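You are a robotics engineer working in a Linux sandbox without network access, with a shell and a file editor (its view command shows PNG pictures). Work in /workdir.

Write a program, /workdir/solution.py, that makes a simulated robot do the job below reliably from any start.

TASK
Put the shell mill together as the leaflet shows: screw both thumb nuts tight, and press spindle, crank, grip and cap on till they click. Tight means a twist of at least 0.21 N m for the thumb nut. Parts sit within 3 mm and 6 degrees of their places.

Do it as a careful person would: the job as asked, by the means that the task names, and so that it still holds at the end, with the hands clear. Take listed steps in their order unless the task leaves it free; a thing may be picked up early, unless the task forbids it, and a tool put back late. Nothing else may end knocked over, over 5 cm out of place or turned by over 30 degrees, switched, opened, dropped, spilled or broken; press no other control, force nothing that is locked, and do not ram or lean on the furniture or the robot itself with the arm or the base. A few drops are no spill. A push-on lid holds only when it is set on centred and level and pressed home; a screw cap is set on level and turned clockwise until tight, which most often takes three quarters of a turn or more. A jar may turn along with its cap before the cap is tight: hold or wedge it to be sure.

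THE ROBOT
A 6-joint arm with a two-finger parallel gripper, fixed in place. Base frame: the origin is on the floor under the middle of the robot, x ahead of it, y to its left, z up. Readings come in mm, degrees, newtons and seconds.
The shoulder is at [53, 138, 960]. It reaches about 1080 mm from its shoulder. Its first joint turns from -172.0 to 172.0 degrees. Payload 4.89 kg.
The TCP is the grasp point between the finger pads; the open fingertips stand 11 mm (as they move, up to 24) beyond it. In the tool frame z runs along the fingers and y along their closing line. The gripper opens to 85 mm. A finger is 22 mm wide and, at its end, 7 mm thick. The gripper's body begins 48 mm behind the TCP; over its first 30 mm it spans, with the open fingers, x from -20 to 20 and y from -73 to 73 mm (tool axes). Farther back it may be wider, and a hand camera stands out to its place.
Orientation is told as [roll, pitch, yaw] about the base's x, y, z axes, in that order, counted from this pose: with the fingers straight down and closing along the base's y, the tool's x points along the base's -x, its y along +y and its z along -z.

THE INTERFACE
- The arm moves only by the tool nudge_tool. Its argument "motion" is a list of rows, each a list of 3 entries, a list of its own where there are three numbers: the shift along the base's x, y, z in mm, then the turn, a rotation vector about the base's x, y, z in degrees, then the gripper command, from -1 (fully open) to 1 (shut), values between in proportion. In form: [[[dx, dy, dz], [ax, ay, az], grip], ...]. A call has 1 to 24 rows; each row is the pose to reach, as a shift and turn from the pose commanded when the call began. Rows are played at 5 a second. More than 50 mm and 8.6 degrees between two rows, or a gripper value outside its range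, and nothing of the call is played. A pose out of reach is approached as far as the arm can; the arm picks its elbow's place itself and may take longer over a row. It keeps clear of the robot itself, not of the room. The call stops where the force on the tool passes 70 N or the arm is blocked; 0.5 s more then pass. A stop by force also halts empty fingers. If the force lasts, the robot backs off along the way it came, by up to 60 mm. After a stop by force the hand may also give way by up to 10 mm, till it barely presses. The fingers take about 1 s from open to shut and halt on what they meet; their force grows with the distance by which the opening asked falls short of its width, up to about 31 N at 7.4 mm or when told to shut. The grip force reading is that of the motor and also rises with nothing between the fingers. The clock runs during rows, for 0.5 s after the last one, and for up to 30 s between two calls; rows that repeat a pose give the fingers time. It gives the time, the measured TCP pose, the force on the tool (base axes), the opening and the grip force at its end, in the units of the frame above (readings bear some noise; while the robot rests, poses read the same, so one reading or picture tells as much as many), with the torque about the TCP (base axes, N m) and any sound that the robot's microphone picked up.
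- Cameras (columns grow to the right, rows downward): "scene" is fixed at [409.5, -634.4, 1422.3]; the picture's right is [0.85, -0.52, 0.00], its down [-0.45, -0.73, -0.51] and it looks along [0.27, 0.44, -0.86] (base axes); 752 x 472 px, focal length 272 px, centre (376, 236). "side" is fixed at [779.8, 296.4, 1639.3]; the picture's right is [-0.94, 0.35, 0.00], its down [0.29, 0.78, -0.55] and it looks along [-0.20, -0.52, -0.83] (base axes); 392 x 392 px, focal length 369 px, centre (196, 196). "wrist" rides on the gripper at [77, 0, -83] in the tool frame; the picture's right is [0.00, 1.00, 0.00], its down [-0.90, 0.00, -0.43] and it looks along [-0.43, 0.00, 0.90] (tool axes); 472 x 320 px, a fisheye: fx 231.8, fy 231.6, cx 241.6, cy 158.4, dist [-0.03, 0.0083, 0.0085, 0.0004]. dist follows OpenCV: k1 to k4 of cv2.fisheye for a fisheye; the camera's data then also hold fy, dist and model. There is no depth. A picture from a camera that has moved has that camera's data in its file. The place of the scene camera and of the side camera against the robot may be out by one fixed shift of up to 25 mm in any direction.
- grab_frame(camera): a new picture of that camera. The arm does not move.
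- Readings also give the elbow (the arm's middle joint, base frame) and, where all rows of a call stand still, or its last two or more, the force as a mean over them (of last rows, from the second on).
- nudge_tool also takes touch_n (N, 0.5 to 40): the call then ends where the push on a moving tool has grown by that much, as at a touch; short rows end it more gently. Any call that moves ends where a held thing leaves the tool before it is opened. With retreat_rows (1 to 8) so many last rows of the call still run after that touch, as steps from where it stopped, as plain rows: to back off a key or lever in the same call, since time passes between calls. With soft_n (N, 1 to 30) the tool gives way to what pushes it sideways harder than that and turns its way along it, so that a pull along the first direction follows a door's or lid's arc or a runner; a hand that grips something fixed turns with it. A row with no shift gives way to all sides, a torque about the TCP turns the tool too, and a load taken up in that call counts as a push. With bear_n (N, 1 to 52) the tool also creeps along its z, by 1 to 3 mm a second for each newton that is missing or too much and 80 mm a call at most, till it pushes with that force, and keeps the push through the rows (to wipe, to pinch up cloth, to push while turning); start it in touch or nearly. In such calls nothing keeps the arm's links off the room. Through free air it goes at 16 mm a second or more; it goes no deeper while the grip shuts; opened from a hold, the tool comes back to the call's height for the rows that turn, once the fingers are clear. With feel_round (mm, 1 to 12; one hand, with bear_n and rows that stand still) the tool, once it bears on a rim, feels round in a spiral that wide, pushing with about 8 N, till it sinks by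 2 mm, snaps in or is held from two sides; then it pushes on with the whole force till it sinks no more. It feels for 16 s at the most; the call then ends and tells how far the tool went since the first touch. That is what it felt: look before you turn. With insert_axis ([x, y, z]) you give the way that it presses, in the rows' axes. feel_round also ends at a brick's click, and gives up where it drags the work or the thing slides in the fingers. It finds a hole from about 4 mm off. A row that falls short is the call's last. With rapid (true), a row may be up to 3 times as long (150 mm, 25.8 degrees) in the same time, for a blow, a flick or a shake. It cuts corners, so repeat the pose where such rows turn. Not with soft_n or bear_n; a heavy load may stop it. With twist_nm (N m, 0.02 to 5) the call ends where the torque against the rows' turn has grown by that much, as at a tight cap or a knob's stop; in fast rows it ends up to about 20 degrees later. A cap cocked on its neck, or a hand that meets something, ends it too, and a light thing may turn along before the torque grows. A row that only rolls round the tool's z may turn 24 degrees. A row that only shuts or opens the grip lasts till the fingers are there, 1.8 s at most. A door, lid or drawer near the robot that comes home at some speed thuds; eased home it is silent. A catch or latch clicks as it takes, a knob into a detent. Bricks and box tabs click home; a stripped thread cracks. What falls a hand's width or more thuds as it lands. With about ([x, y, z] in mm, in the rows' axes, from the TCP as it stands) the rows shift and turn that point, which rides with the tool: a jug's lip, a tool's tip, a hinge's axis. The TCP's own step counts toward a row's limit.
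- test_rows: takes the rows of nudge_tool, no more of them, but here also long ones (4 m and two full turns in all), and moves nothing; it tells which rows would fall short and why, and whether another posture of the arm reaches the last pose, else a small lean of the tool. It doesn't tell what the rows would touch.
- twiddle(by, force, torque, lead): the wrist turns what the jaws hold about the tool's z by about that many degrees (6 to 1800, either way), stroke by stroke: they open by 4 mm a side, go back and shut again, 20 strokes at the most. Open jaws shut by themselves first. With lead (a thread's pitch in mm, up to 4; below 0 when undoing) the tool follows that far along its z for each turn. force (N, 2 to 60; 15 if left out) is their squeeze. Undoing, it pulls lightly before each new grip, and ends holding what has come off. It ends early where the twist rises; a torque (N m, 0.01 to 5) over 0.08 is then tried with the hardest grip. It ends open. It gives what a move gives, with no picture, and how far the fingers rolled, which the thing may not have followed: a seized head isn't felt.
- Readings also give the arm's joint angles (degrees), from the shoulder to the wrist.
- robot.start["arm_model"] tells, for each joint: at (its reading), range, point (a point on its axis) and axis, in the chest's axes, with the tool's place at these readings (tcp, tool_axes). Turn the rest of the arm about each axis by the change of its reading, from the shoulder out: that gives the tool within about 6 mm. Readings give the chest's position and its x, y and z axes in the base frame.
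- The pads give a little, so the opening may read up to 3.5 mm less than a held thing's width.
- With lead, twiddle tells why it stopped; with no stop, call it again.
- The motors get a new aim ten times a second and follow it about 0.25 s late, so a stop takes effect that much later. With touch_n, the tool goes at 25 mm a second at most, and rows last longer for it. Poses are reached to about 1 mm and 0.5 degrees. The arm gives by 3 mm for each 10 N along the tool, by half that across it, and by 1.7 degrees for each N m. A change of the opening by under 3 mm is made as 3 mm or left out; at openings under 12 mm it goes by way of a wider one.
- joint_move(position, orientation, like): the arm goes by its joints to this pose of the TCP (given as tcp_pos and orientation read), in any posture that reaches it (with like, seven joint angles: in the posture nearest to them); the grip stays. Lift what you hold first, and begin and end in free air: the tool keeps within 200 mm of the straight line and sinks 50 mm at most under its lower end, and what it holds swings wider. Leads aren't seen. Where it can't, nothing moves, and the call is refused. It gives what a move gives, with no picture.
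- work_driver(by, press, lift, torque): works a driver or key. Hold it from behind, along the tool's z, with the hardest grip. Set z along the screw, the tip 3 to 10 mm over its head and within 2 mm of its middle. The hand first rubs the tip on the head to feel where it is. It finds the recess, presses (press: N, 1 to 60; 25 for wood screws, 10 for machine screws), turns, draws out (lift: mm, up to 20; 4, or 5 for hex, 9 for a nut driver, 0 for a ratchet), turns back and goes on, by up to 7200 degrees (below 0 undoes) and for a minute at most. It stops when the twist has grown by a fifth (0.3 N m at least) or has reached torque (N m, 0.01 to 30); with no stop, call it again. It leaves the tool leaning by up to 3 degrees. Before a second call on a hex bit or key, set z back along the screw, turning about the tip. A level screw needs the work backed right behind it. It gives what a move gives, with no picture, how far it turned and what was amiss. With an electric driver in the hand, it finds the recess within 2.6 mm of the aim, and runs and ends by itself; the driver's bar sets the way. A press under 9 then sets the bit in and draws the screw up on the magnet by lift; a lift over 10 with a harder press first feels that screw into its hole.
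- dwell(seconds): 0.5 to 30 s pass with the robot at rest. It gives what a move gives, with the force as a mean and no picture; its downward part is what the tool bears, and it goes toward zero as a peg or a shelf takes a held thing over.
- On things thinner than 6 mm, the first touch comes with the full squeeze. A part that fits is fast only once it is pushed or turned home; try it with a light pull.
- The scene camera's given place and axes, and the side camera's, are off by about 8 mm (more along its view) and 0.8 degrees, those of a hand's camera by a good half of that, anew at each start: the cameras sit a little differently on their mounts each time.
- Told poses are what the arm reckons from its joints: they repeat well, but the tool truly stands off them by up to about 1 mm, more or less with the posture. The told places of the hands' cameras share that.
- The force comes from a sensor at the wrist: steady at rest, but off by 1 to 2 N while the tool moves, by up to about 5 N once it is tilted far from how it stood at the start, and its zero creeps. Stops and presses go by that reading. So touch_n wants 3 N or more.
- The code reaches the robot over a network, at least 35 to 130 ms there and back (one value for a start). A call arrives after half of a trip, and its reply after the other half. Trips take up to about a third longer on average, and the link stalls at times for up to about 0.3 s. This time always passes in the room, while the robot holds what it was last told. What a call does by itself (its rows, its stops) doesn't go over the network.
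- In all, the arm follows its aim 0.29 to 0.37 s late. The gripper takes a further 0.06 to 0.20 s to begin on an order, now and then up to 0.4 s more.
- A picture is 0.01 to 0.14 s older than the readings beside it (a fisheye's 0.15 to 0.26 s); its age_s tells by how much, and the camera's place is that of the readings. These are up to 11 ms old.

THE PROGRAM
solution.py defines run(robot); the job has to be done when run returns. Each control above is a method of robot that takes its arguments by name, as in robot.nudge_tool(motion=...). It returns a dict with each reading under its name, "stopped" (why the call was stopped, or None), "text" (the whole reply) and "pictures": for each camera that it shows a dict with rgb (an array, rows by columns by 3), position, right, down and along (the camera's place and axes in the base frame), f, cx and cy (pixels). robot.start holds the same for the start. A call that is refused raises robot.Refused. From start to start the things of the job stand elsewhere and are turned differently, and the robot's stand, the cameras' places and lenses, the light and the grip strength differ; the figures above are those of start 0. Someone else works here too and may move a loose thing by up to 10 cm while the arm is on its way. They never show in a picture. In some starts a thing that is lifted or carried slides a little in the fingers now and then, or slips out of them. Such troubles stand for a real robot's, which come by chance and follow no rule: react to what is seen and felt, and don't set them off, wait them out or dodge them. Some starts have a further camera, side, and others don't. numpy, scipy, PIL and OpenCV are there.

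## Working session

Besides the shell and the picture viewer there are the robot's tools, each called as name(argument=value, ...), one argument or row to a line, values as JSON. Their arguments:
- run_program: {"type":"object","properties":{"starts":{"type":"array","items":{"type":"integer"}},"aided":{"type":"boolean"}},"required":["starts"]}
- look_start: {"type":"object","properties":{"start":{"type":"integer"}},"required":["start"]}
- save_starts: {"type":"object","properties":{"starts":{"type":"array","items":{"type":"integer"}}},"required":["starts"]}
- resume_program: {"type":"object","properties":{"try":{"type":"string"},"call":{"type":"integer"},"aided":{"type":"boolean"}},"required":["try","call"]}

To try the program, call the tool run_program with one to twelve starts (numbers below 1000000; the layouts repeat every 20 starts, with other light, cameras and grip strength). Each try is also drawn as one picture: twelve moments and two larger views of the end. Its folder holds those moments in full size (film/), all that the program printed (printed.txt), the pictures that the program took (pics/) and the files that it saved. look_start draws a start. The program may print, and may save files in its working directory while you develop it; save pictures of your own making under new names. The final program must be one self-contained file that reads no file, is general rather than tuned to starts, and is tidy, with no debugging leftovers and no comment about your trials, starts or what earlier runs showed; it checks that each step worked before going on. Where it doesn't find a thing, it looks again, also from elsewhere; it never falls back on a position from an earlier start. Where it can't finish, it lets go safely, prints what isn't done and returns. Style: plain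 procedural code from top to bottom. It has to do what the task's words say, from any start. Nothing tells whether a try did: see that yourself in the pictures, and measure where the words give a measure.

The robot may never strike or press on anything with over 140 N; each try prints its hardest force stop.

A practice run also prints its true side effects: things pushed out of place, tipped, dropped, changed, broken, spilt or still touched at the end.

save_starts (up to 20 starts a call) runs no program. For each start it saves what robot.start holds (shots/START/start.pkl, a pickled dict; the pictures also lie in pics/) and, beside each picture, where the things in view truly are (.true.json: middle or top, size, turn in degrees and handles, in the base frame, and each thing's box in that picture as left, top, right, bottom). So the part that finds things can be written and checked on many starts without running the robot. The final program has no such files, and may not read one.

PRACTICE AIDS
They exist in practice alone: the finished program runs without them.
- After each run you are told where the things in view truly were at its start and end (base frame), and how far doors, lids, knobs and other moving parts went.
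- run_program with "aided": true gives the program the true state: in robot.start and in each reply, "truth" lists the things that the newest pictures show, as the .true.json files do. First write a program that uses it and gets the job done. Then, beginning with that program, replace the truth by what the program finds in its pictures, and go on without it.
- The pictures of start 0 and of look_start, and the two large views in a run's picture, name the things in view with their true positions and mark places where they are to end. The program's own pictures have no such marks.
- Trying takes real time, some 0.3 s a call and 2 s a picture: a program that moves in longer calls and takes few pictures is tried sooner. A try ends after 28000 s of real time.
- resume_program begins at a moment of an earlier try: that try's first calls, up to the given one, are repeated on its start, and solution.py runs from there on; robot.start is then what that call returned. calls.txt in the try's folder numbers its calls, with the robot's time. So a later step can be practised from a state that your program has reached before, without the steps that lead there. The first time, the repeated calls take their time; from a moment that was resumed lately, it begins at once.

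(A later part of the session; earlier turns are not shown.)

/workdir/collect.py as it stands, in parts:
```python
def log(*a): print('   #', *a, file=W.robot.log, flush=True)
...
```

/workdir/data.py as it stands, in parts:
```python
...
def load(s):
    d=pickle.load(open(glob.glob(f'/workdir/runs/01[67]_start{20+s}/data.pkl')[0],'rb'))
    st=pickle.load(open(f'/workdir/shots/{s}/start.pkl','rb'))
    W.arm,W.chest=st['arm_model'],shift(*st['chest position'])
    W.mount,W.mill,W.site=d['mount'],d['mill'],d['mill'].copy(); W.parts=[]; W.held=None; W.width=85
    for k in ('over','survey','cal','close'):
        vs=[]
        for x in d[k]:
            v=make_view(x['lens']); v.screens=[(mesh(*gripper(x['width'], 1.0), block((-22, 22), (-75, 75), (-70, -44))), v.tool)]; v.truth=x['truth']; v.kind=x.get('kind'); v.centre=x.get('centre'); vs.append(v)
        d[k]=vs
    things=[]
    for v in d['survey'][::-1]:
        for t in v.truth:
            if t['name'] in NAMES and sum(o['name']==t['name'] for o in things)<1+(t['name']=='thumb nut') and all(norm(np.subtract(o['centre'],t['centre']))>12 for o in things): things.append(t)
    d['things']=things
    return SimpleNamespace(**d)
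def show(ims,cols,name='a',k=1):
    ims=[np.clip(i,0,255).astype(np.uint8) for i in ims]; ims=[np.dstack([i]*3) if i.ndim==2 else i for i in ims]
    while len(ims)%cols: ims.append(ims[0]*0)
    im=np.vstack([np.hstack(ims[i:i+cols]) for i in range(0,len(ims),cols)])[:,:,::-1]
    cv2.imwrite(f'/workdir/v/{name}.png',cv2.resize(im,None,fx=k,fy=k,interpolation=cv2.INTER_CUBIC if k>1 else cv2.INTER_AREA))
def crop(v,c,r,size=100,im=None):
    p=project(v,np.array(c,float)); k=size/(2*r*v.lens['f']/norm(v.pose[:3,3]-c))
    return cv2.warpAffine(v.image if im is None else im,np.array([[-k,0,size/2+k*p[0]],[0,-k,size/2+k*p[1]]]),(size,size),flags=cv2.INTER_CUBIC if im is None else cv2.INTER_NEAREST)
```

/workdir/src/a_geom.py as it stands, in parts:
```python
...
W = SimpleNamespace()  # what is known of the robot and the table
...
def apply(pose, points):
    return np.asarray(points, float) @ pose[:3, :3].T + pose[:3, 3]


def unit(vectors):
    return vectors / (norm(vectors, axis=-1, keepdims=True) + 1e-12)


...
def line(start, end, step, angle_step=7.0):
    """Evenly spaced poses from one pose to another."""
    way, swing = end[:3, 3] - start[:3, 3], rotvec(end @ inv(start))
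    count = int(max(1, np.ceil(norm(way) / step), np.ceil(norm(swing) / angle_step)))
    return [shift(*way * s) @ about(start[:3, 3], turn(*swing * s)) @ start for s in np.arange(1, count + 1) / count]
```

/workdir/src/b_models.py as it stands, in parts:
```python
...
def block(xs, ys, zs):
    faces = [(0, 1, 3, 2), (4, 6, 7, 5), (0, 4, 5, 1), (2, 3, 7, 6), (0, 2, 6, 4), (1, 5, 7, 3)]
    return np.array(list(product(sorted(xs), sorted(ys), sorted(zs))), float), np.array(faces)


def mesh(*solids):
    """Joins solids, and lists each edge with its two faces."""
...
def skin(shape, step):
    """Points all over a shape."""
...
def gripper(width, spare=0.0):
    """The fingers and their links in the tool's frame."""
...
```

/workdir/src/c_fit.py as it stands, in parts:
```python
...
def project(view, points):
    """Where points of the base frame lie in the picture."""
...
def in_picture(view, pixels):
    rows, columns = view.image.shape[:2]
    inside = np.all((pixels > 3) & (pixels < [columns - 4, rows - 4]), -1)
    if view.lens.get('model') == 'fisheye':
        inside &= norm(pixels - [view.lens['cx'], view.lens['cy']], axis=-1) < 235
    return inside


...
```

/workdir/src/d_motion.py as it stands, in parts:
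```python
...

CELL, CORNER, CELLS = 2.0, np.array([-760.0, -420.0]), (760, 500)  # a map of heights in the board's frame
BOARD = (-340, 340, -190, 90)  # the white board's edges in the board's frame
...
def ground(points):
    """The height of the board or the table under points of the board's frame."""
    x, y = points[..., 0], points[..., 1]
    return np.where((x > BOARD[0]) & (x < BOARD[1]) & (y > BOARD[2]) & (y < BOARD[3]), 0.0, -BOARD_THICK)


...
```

View /workdir/v/a.png

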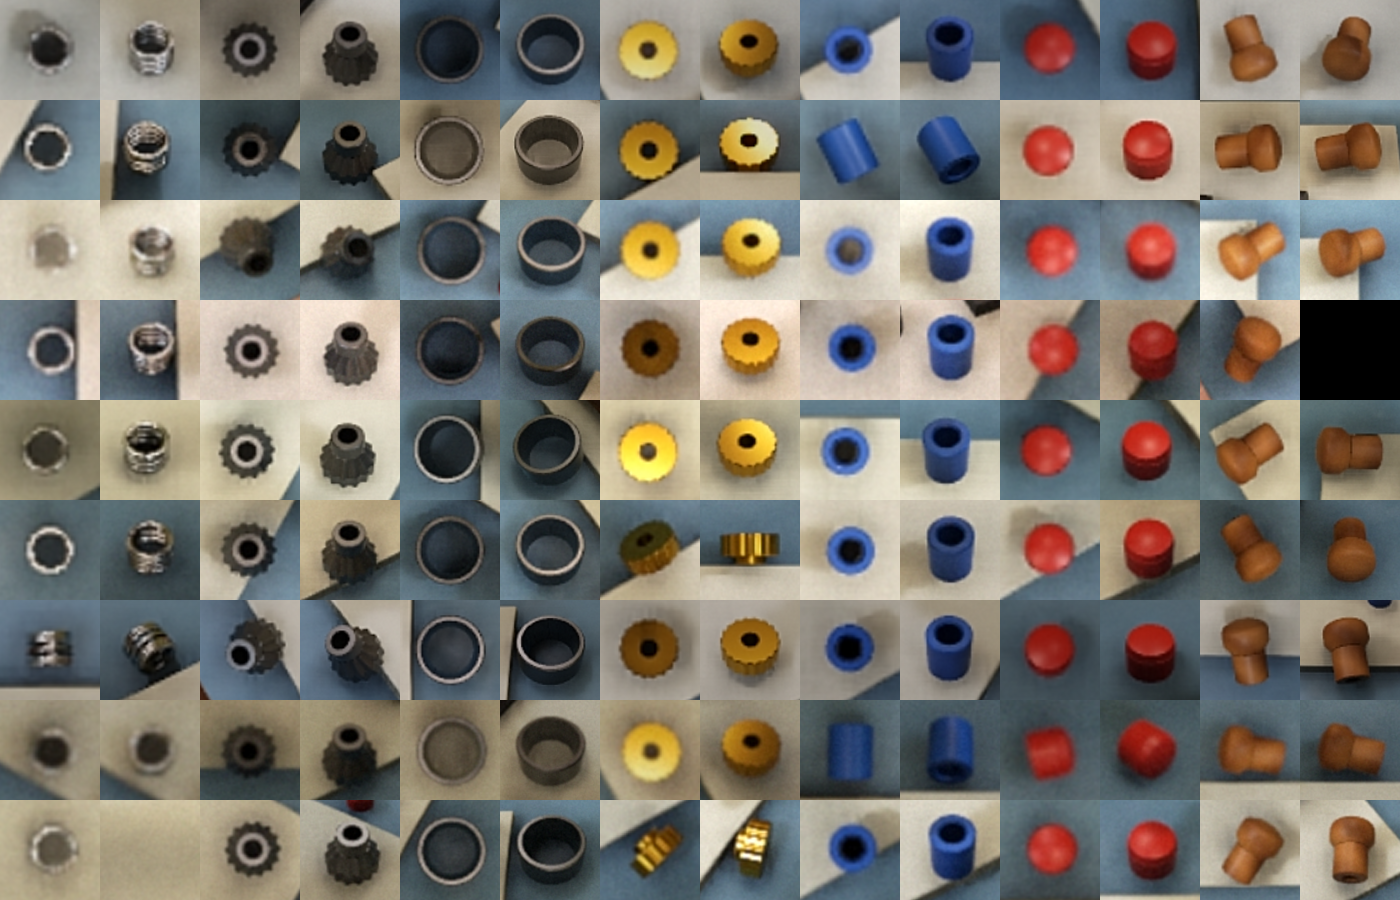

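```bash
cd /workdir; cat > t_chroma.py <<'E'
from data import *
out={}
for s in range(0,20):
    d=load(s)
    P=apply(W.site,[(x,y,0) for x in range(-300,301,20) for y in range(-170,-90,20)])
    c=np.vstack([v.image[tuple(project(v,P).astype(int)[in_picture(v,project(v,P))].T[::-1])] for v in d.over]); wh=np.log(np.median(c,0)+6)
    for v in d.close:
        r={'spring':5,'cone':8,'ring':3,'nut':11,'spacer':8,'cap':7,'grip':9,'drawer':30,'hopper':40,'bar':8,'crank':4}[v.kind]
        x=np.log(crop(v,v.centre,r,12).reshape(-1,3)+6)-wh
        out.setdefault(v.kind,[]).append(x)
    for nm,P in (('table',[(x,y,-10) for x in (-450,-420,400) for y in range(-150,50,15)]),('board',[(x,y,0) for x in range(-300,301,20) for y in range(-170,-90,20)])):
      for v in d.survey:
        px=project(v,apply(W.site,P)); ok=in_picture(v,px)&(px[:,1]<180); out.setdefault(nm,[]).append(np.log(v.image[tuple(px.astype(int)[ok].T[::-1])]+6)-wh)
im=np.full((700,900,3),255,np.uint8)
cols={'table':(120,170,200),'board':(200,200,150),'nut':(230,200,0),'spacer':(0,0,255),'cap':(255,0,0),'hopper':(150,0,0),'grip':(200,110,40),'drawer':(120,70,20),'cone':(90,90,90),'bar':(0,0,0),'spring':(0,200,0)}
for k,col in cols.items():
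    x=np.vstack(out[k]); x=x[np.random.default_rng(0).permutation(len(x))[:1200]]; a,b=x[:,0]-x[:,1],x[:,1]-x[:,2]
    print(k,np.percentile(a,[10,50,90]),np.percentile(b,[10,50,90]),np.percentile(x.mean(1),[10,50,90]))
    for i,j in zip(a,b): cv2.circle(im,(int(300+i*250),int(450-j*250)),1,col,-1)
for t in np.arange(-1,2.1,.5): cv2.line(im,(int(300+t*250),0),(int(300+t*250),700),(220,220,220)); cv2.line(im,(0,int(450-t*250)),(900,int(450-t*250)),(220,220,220))
show([im],1)
E
python3 t_chroma.py
```

```text
table [-0.26 -0.23 -0.18] [-0.24 -0.2  -0.13] [-0.67 -0.42 -0.27]
board [-0.02 -0.    0.06] [-0.07 -0.01  0.1 ] [-0.78 -0.03  0.12]
nut [0.08 0.29 0.42] [0.39 1.14 1.46] [-1.84 -0.85 -0.3 ]
spacer [-0.67 -0.43 -0.18] [-0.87 -0.68 -0.44] [-2.59 -1.1  -0.6 ]
cap [0.82 1.14 1.43] [-0.01  0.08  0.2 ] [-1.44 -0.99 -0.6 ]
hopper [0.06 1.41 1.76] [0.   0.13 0.28] [-2.07 -1.51 -0.41]
grip [0.41 0.49 0.57] [0.4  0.56 0.69] [-1.44 -1.04 -0.66]
drawer [0.37 0.43 0.59] [0.23 0.36 0.61] [-1.89 -1.06 -0.71]
cone [-0.07  0.02  0.09] [-0.11 -0.03  0.09] [-2.76 -1.2  -0.39]
bar [0.01 0.05 0.1 ] [-0.07 -0.01  0.07] [-2.19 -1.29 -0.88]
spring [-0.14  0.02  0.07] [nan nan nan] [nan nan nan]/workdir/t_chroma.py:9: RuntimeWarning: invalid value encountered in log
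  x=np.log(crop(v,v.centre,r,12).reshape(-1,3)+6)-wh
Traceback (most recent call last):
  File "/workdir/t_chroma.py", line 19, in <module>
    for i,j in zip(a,b): cv2.circle(im,(int(300+i*250),int(450-j*250)),1,col,-1)
                                                       ~~~^^^^^^^^^^^
ValueError: cannot convert float NaN to integer
```

View /workdir/v/a.png

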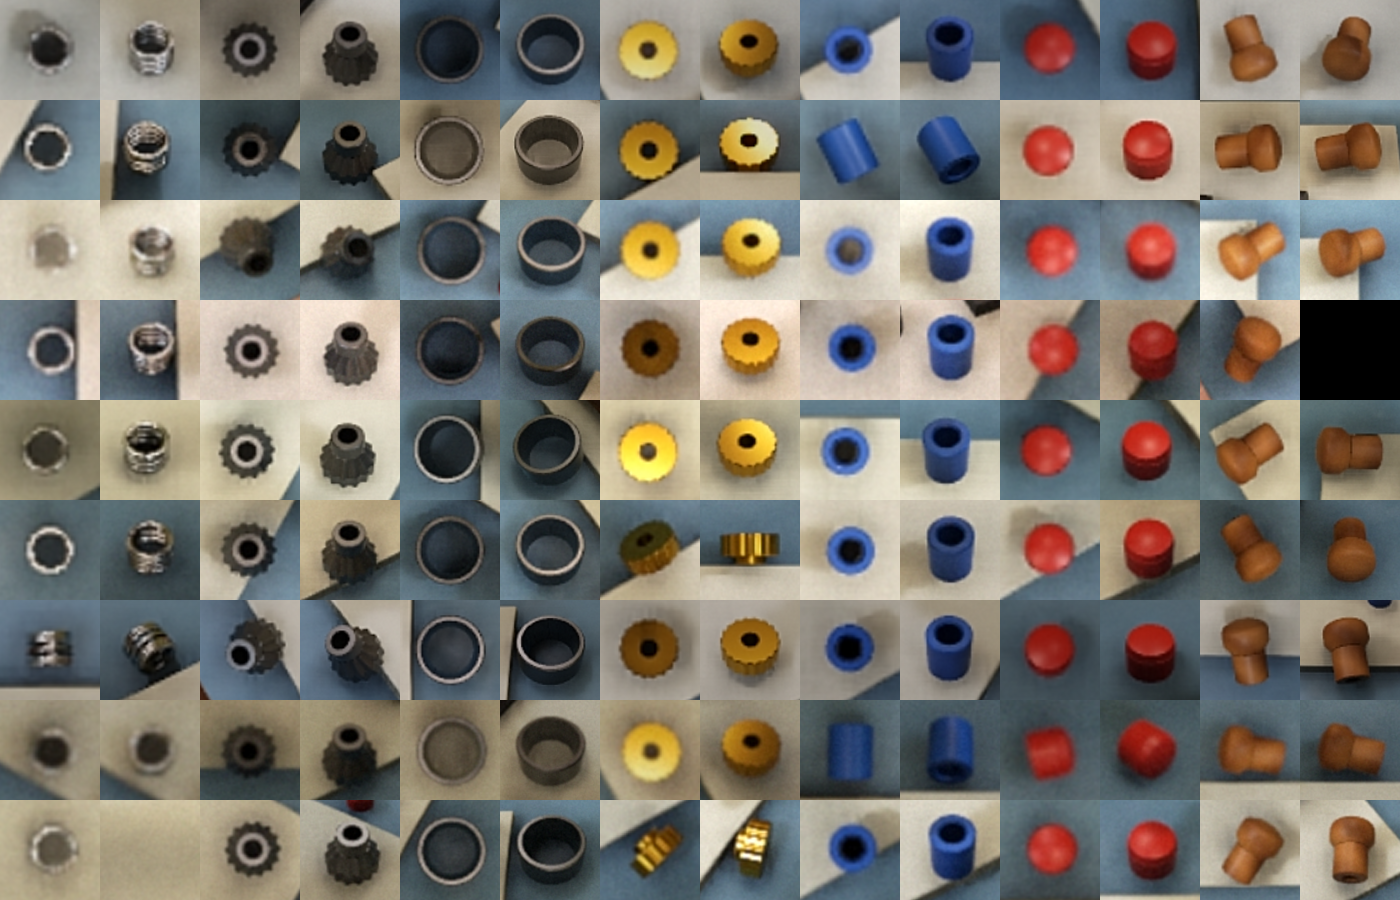

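```bash
cd /workdir; sed -i 's/CELL, CORNER, CELLS = 2.0, np.array(\[-760.0, -420.0\]), (760, 500)/CELL, CORNER, CELLS = 2.0, np.array([-640.0, -340.0]), (640, 400)/' src/d_motion.py; cat > src/e_tparts.py <<'E'


# ---------------------------------------------------------------- finding the parts

# Hues, as the logarithms of red over green and green over blue, with the board as white.
HUES = {'grey': (0, 0), 'table': (-0.23, -0.2), 'blue': (-0.45, -0.62), 'red': (1.05, 0.1), 'wood': (0.48, 0.45),
        'brass': (0.26, 1.0)}


def floor_plan():
    """The middle of each cell of the map, on the board or the table."""
    plan = np.stack(np.meshgrid(*[CORNER[i] + CELL * (np.arange(CELLS[i]) + 0.5) for i in (0, 1)], indexing='ij'), -1)
    return np.dstack([plan, ground(plan)])


def light(view):
    """A picture's brightness and hue, as logarithms."""
    logs = np.log(cv2.GaussianBlur(view.image, (0, 0), 0.5) + 6) - W.white
    return np.dstack([logs.mean(2), logs[..., :2] - logs[..., 1:]]).astype(np.float32)


def hand_mask(view):
    """Where the hand is in the picture."""
    mask = np.zeros(view.image.shape[:2], np.uint8)
    for solid in view.hand:
        cv2.fillConvexPoly(mask, cv2.convexHull(project(view, apply(view.tool, skin(mesh(solid), 12))).astype(np.int32)), 1)
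    return cv2.dilate(mask, np.ones((13, 13), np.uint8))


def seen_from_above(views):
    """For each cell: how much it differs from bare ground in the view where it does so least, and its hue."""
    plan = floor_plan()
    points, on_board = apply(W.site, plan), plan[..., 2] == 0
    bare = np.where(on_board[..., None], HUES['grey'], HUES['table'])
    least, hues, total = np.full(CELLS, np.inf), np.zeros((*CELLS, 2)), np.full(CELLS, 1e-9)
    for view in views:
        pixels, steep = project(view, points), unit(view.pose[:3, 3] - points)[..., 2]
        flat = cv2.remap(np.dstack([light(view), hand_mask(view)]), pixels.astype(np.float32), None, cv2.INTER_LINEAR)
        valid = in_picture(view, pixels) & (flat[..., 3] == 0) & (steep > 0.62)
        off_hue = norm(flat[..., 1:3] - bare, axis=2)
        plain, level = valid & (off_hue < 0.17), np.zeros(CELLS)
        for size in (61, 31, 21):
            for side in (on_board, ~on_board):
                weight = (plain & side).astype(np.float32)
                level[side] = (cv2.blur(flat[..., 0] * weight, (size, size)) / (cv2.blur(weight, (size, size)) + 1e-4))[side]
            plain = valid & (off_hue < 0.17) & (flat[..., 0] > level - 0.25)
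        differs = cv2.GaussianBlur(np.minimum(np.hypot(off_hue, 0.7 * (flat[..., 0] - level)), 0.6), (0, 0), 0.7)
        least = np.where(valid, np.minimum(least, differs), least)
        weight = valid * steep ** 20
        hues, total = hues + flat[..., 1:3] * weight[..., None], total + weight
    return least, hues / total[..., None]
E
python3 - <<'E'
s=open('/workdir/data.py').read()
s=s.replace("v.truth=x['truth'];","v.hand=[*gripper(x['width'], 1.0), block((-22, 22), (-75, 75), (-70, -44))]; v.truth=x['truth'];")
s=s.replace("    things=[]\n","""    P=apply(W.site,[(x,y,0) for x in range(-300,301,20) for y in range(-170,-90,20)])
    W.white=np.log(np.median(np.vstack([v.image[tuple(project(v,P).astype(int)[in_picture(v,project(v,P))].T[::-1])] for v in d['over']]),0)+6)
    things=[]
""")
open('/workdir/data.py','w').write(s)
E
cat > t_top.py <<'E'
from data import *
ims=[]
for s in map(int,sys.argv[1:]):
    d=load(s); t0=time.time(); least,hues=seen_from_above(d.survey[:7]); print(time.time()-t0)
    cols=np.array([(255,255,255),(120,220,220),(40,80,255),(255,0,0),(220,120,40),(255,255,0)])
    lab=norm(hues[...,None,:]-np.array(list(HUES.values())),axis=-1).argmin(-1)
    im=np.where(np.isinf(least)[...,None],(0,60,0),cols[lab]*np.clip(least/.45,0,1)[...,None])
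    ims.append(im.transpose(1,0,2)[::-1][110:-30,60:-60])
show(ims,2,k=1.35)
E
python3 t_top.py 0 1 4 5 14 16 17 18
```

```text
0.8048703670501709
0.5943660736083984
0.5810647010803223
0.5931320190429688
0.734539270401001
0.58298659324646
0.8382461071014404
0.8180968761444092
```

View /workdir/v/a.png

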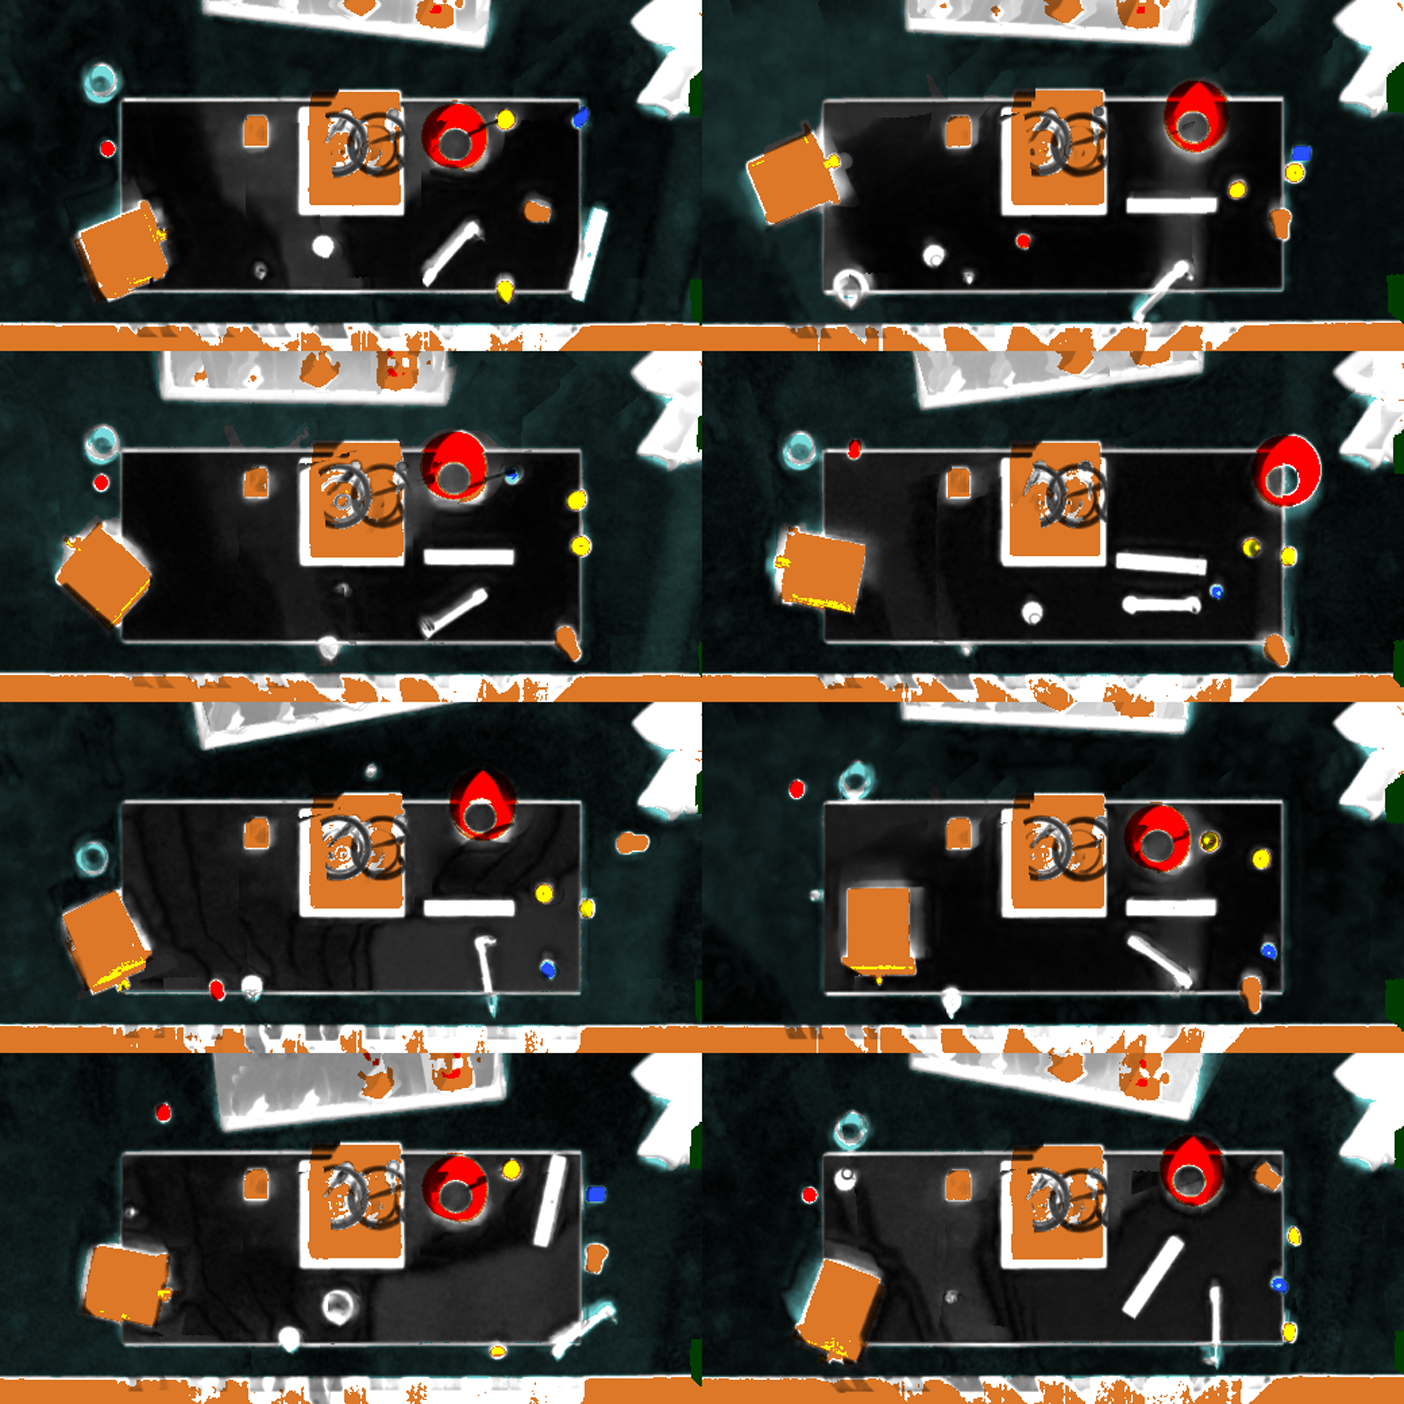

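```bash
cd /workdir; ls; wc -l src/*.py *.py; cat build.sh
```

```text
__pycache__
ba.py
base.py
body.py
build.sh
cal0.npy
cam.py
collect.py
core0.py
core1.py
data.py
dev.py
dims.py
dims2.py
dims3.py
dims_1.py
exp1.py
leaf.py
lg.sh
mont.py
pics
runs
shots
solution.py
src
start0
t_board.py
t_cal.py
t_chroma.py
t_col.py
t_leaf.py
t_top.py
tools_truth.py
v
    76 src/a_geom.py
   115 src/b_models.py
   157 src/c_fit.py
   230 src/d_motion.py
    67 src/e_table.py
    51 src/e_tparts.py
    92 src/f_grasp.py
    34 ba.py
    31 base.py
     4 body.py
    13 cam.py
    68 collect.py
    73 core0.py
    73 core1.py
    29 data.py
    43 dev.py
    18 dims.py
    28 dims2.py
    28 dims3.py
    18 dims_1.py
   135 exp1.py
    13 leaf.py
    13 mont.py
   848 solution.py
     9 t_board.py
     9 t_cal.py
    21 t_chroma.py
    18 t_col.py
    13 t_leaf.py
     9 t_top.py
     9 tools_truth.py
  2345 total
#!/bin/bash
cd /workdir; cat src/*.py dev.py "$@" > solution.py; python3 -m py_compile solution.py
```

```bash
cd /workdir; cat src/a_geom.py src/b_models.py
```

```text
"""Puts the shell mill together: finds each part with the hand camera, fits its shape, and sets it in its place.

Lengths are in mm and angles in degrees.  A pose is a 4 x 4 matrix.  The mill's frame has its origin under the
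middle of the mill, x to the right, y to the back and z up.  A part's frame stands as the part does in the mill.
"""
from itertools import product
from types import SimpleNamespace

import cv2
import numpy as np
from numpy.linalg import inv, norm
from scipy.ndimage import maximum_filter1d
from scipy.spatial.transform import Rotation

W = SimpleNamespace()  # what is known of the robot and the table


class Trouble(Exception):
    """A step did not work."""


# ---------------------------------------------------------------- poses

DOWN = np.diag([-1.0, 1.0, -1.0, 1.0])
UP = np.array([0.0, 0.0, 1.0])


def shift(x=0.0, y=0.0, z=0.0):
    pose = np.eye(4)
    pose[:3, 3] = x, y, z
    return pose


def turn(x=0.0, y=0.0, z=0.0):
    pose = np.eye(4)
    pose[:3, :3] = cv2.Rodrigues(np.radians([float(x), float(y), float(z)]))[0]
    return pose


def apply(pose, points):
    return np.asarray(points, float) @ pose[:3, :3].T + pose[:3, 3]


def unit(vectors):
    return vectors / (norm(vectors, axis=-1, keepdims=True) + 1e-12)


def rotvec(pose):
    return Rotation.from_matrix(pose[..., :3, :3]).as_rotvec(degrees=True)


def about(point, motion):
    """The motion, made round a point."""
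    return shift(*point) @ motion @ shift(*-np.asarray(point, float))


def tilt(pose):
    return np.degrees(np.arccos(np.clip(pose[2, 2], -1, 1)))


def heading(vector):
    return np.degrees(np.arctan2(vector[1], vector[0]))


def hand(yaw, lean=0.0):
    """The fingers down, the hand leaning towards yaw; a lean above zero raises the camera."""
    return turn(z=yaw) @ turn(y=lean) @ DOWN


def line(start, end, step, angle_step=7.0):
    """Evenly spaced poses from one pose to another."""
    way, swing = end[:3, 3] - start[:3, 3], rotvec(end @ inv(start))
    count = int(max(1, np.ceil(norm(way) / step), np.ceil(norm(swing) / angle_step)))
    return [shift(*way * s) @ about(start[:3, 3], turn(*swing * s)) @ start for s in np.arange(1, count + 1) / count]


# ---------------------------------------------------------------- shapes

def lathe(profile, at=np.eye(4), sides=24):
    """A turned solid from its closed profile of (radius, height)."""
    angles = np.arange(sides) * 2 * np.pi / sides
    grow = 2 / (1 + np.cos(np.pi / sides))
    corners = [(grow * r * np.cos(a), grow * r * np.sin(a), z) for r, z in profile for a in angles]
    rings = [np.arange(sides) + sides * (i % len(profile)) for i in range(len(profile) + 1)]
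    faces = [np.stack([a, np.roll(a, -1), np.roll(b, -1), b], 1) for a, b in zip(rings, rings[1:])]
    return apply(at, corners), np.vstack(faces)


def tube(inner, outer, low, high, at=np.eye(4), sides=24):
    return lathe([(inner, low), (outer, low), (outer, high), (inner, high)], at, sides)


def block(xs, ys, zs):
    faces = [(0, 1, 3, 2), (4, 6, 7, 5), (0, 4, 5, 1), (2, 3, 7, 6), (0, 2, 6, 4), (1, 5, 7, 3)]
    return np.array(list(product(sorted(xs), sorted(ys), sorted(zs))), float), np.array(faces)


def mesh(*solids):
    """Joins solids, and lists each edge with its two faces."""
    firsts = np.cumsum([0] + [len(corners) for corners, _ in solids])
    corners = np.vstack([corners for corners, _ in solids])
    faces = np.vstack([faces + first for (_, faces), first in zip(solids, firsts)])
    normals = np.cross(corners[faces[:, 2]] - corners[faces[:, 0]], corners[faces[:, 3]] - corners[faces[:, 1]])
    real = norm(normals, axis=1) > 1e-6
    faces, normals = faces[real], unit(normals[real])
    sides = {}
    for number, face in enumerate(faces):
        for ends in zip(face, np.roll(face, 1)):
            sides.setdefault(tuple(sorted(ends)), []).append(number)
    edges = np.array([[*ends, *pair] for ends, pair in sides.items() if len(pair) == 2])
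    low, high = corners.min(0), corners.max(0)
    return SimpleNamespace(corners=corners, faces=faces, normals=normals, edges=edges, middle=(low + high) / 2,
                           size=high - low, sharp=np.sum(normals[edges[:, 2]] * normals[edges[:, 3]], 1) < 0.6)


def skin(shape, step):
    """Points all over a shape."""
    points = []
    for a, b, c, d in shape.corners[shape.faces]:
        s = np.linspace(0, 1, int(max(norm(b - a), norm(c - d)) / step) + 2)[:, None, None]
        t = np.linspace(0, 1, int(norm(d - a) / step) + 2)[None, :, None]
        points.append(((a + s * (b - a)) * (1 - t) + (d + s * (c - d)) * t).reshape(-1, 3))
    points = np.vstack(points)
    return points[np.unique(np.round(points / (0.7 * step)), axis=0, return_index=True)[1]]


POST_X, POST_TOP = 52.0, 178.0
HOLDER = shift(-140, 40)  # the block in which the spindle stands
MILL = mesh(block((-78, 78), (-78, 78), (0, 10)), block((-66, 66), (-60, 64), (62.5, 74)),
            block((-62, -48), (-60, 60), (10, 62.5)), block((48, 62), (-60, 60), (10, 62.5)),
            lathe([(20, 74), (33, 74), (33, 104), (25.6, 104), (25.6, 90), (20, 90)], sides=32),
            *[tube(0, 4, 74, POST_TOP, shift(x), 12) for x in (-POST_X, POST_X)])
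corners, faces = block((-210, 210), (-96, 96), (0, 265))
LEAFLET = mesh((corners * np.where(corners[:, 2:] > 0, [1, 0.01, 1], 1), faces))
SHAPES = {
    'drawer': mesh(block((-53.5, 53.5), (-44, -36), (0, 50)), block((-45, 45), (-36, 64), (0, 4)),
                   block((-45, -41), (-36, 64), (0, 44)), block((41, 45), (-36, 64), (0, 44)),
                   block((-45, 45), (60, 64), (0, 44)),
                   lathe([(0, 44), (4, 44), (4, 54), (9, 54), (9, 63.5), (0, 63.5)], shift(z=27) @ turn(x=90), 12)),
    'spindle': mesh(lathe([(0, 0), (3.3, 0), (5, 2), (5, 140), (3.3, 142), (0, 142)], sides=16)),
    'spring': mesh(tube(6.5, 8, 0, 12)),
    'cone': mesh(lathe([(5.7, 0), (15.7, 0), (15.7, 8.5), (8.5, 20.5), (8.5, 28), (5.7, 28)])),
    'ring': mesh(lathe([(17.5, 0), (24, 0), (24, 22), (21, 22)], sides=32)),
    'hopper': mesh(lathe([(25, 0), (28.3, 0), (28.3, 11.5), (43, 33.5), (43, 46), (40, 46), (40, 35), (25, 12)], sides=40)),
    'bar': mesh(block((-66, 66), (-11, 11), (0, 10)),
                *[tube(r, r + 0.01, -0.01, 10.01, shift(x), 16) for r, x in ((5.1, -POST_X), (6.0, 0), (5.1, POST_X))]),
    'nut': mesh(lathe([(4.5, 0), (9, 0), (9, 4), (13.8, 4), (13.8, 14), (4.5, 14)])),
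    'spacer': mesh(tube(5.5, 10, 0, 22.7)),
    'crank': mesh(tube(5.5, 12, 0, 12), block((9.7, 83.5), (-7, 7), (0.01, 9)), tube(0, 11, 0, 12, shift(92)),
                  tube(0, 3, 12, 30, shift(92), 12)),
    'cap': mesh(lathe([(5.4, 0), (10, 0), (10, 11), (9.2, 12), (9.1, 15.6), (5, 16.7), (0, 17), (0, 12), (5.4, 12)])),
    'grip': mesh(lathe([(3.5, 0), (11, 0), (11, 19.5), (14.8, 25), (14.8, 33), (12.5, 37), (7, 39.5), (0, 40),
                        (0, 19), (3.5, 19)])),
}
SHAPES['mill'] = MILL
SKINS = {kind: skin(shape, 2.5) for kind, shape in SHAPES.items()}

# The steps of the leaflet: each part, and where it ends in the mill's frame.
PLACES = {'drawer': shift(0, -24, 10), 'spindle': shift(z=64), 'spring': shift(z=77), 'cone': shift(z=89),
          'ring': shift(z=90), 'hopper': shift(z=104), 'bar': shift(z=150), 'left nut': shift(-POST_X, 0, 160),
          'right nut': shift(POST_X, 0, 160), 'spacer': shift(z=160), 'crank': shift(z=183), 'cap': shift(z=195),
          'grip': shift(92, 0, 195)}


def kind_of(name):
    return name.split()[-1]


def fingertip(width):
    """How far the fingertips stand beyond the TCP at this opening."""
    return 24.5 - 56 * (1 - np.sqrt(1 - (width / 114.3 - 0.087) ** 2))


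def gripper(width, spare=0.0):
    """The fingers and their links in the tool's frame."""
    tip, half, solids = fingertip(width) + spare, width / 2, []
    for side in (-1, 1):
        solids += [block((-11 - spare, 11 + spare), (side * (half - spare), side * (half + 7 + spare)), (tip - 38, tip)),
                   block((-8, 8), (side * (half + 7), side * (half + 14)), (tip - 40, tip - 14)),
                   block((-19, 19), (side * max(half - 2, 0), side * (half + 27)), (-48, tip - 40))]
    return solids


def hand_points(width):
    """Points all over the hand and its camera, in the tool's frame."""
    span = 55 + 18 * width / 85
    body = mesh(block((-20, 20), (-span, span), (-85, -48)), tube(0, 44, -170, -80, sides=12),
                block((30, 70), (-12, 12), (-135, -100)), block((60, 108), (-24, 24), (-125, -70)))
    return np.vstack([skin(mesh(*gripper(width)), 5.0), skin(body, 16.0)])
```

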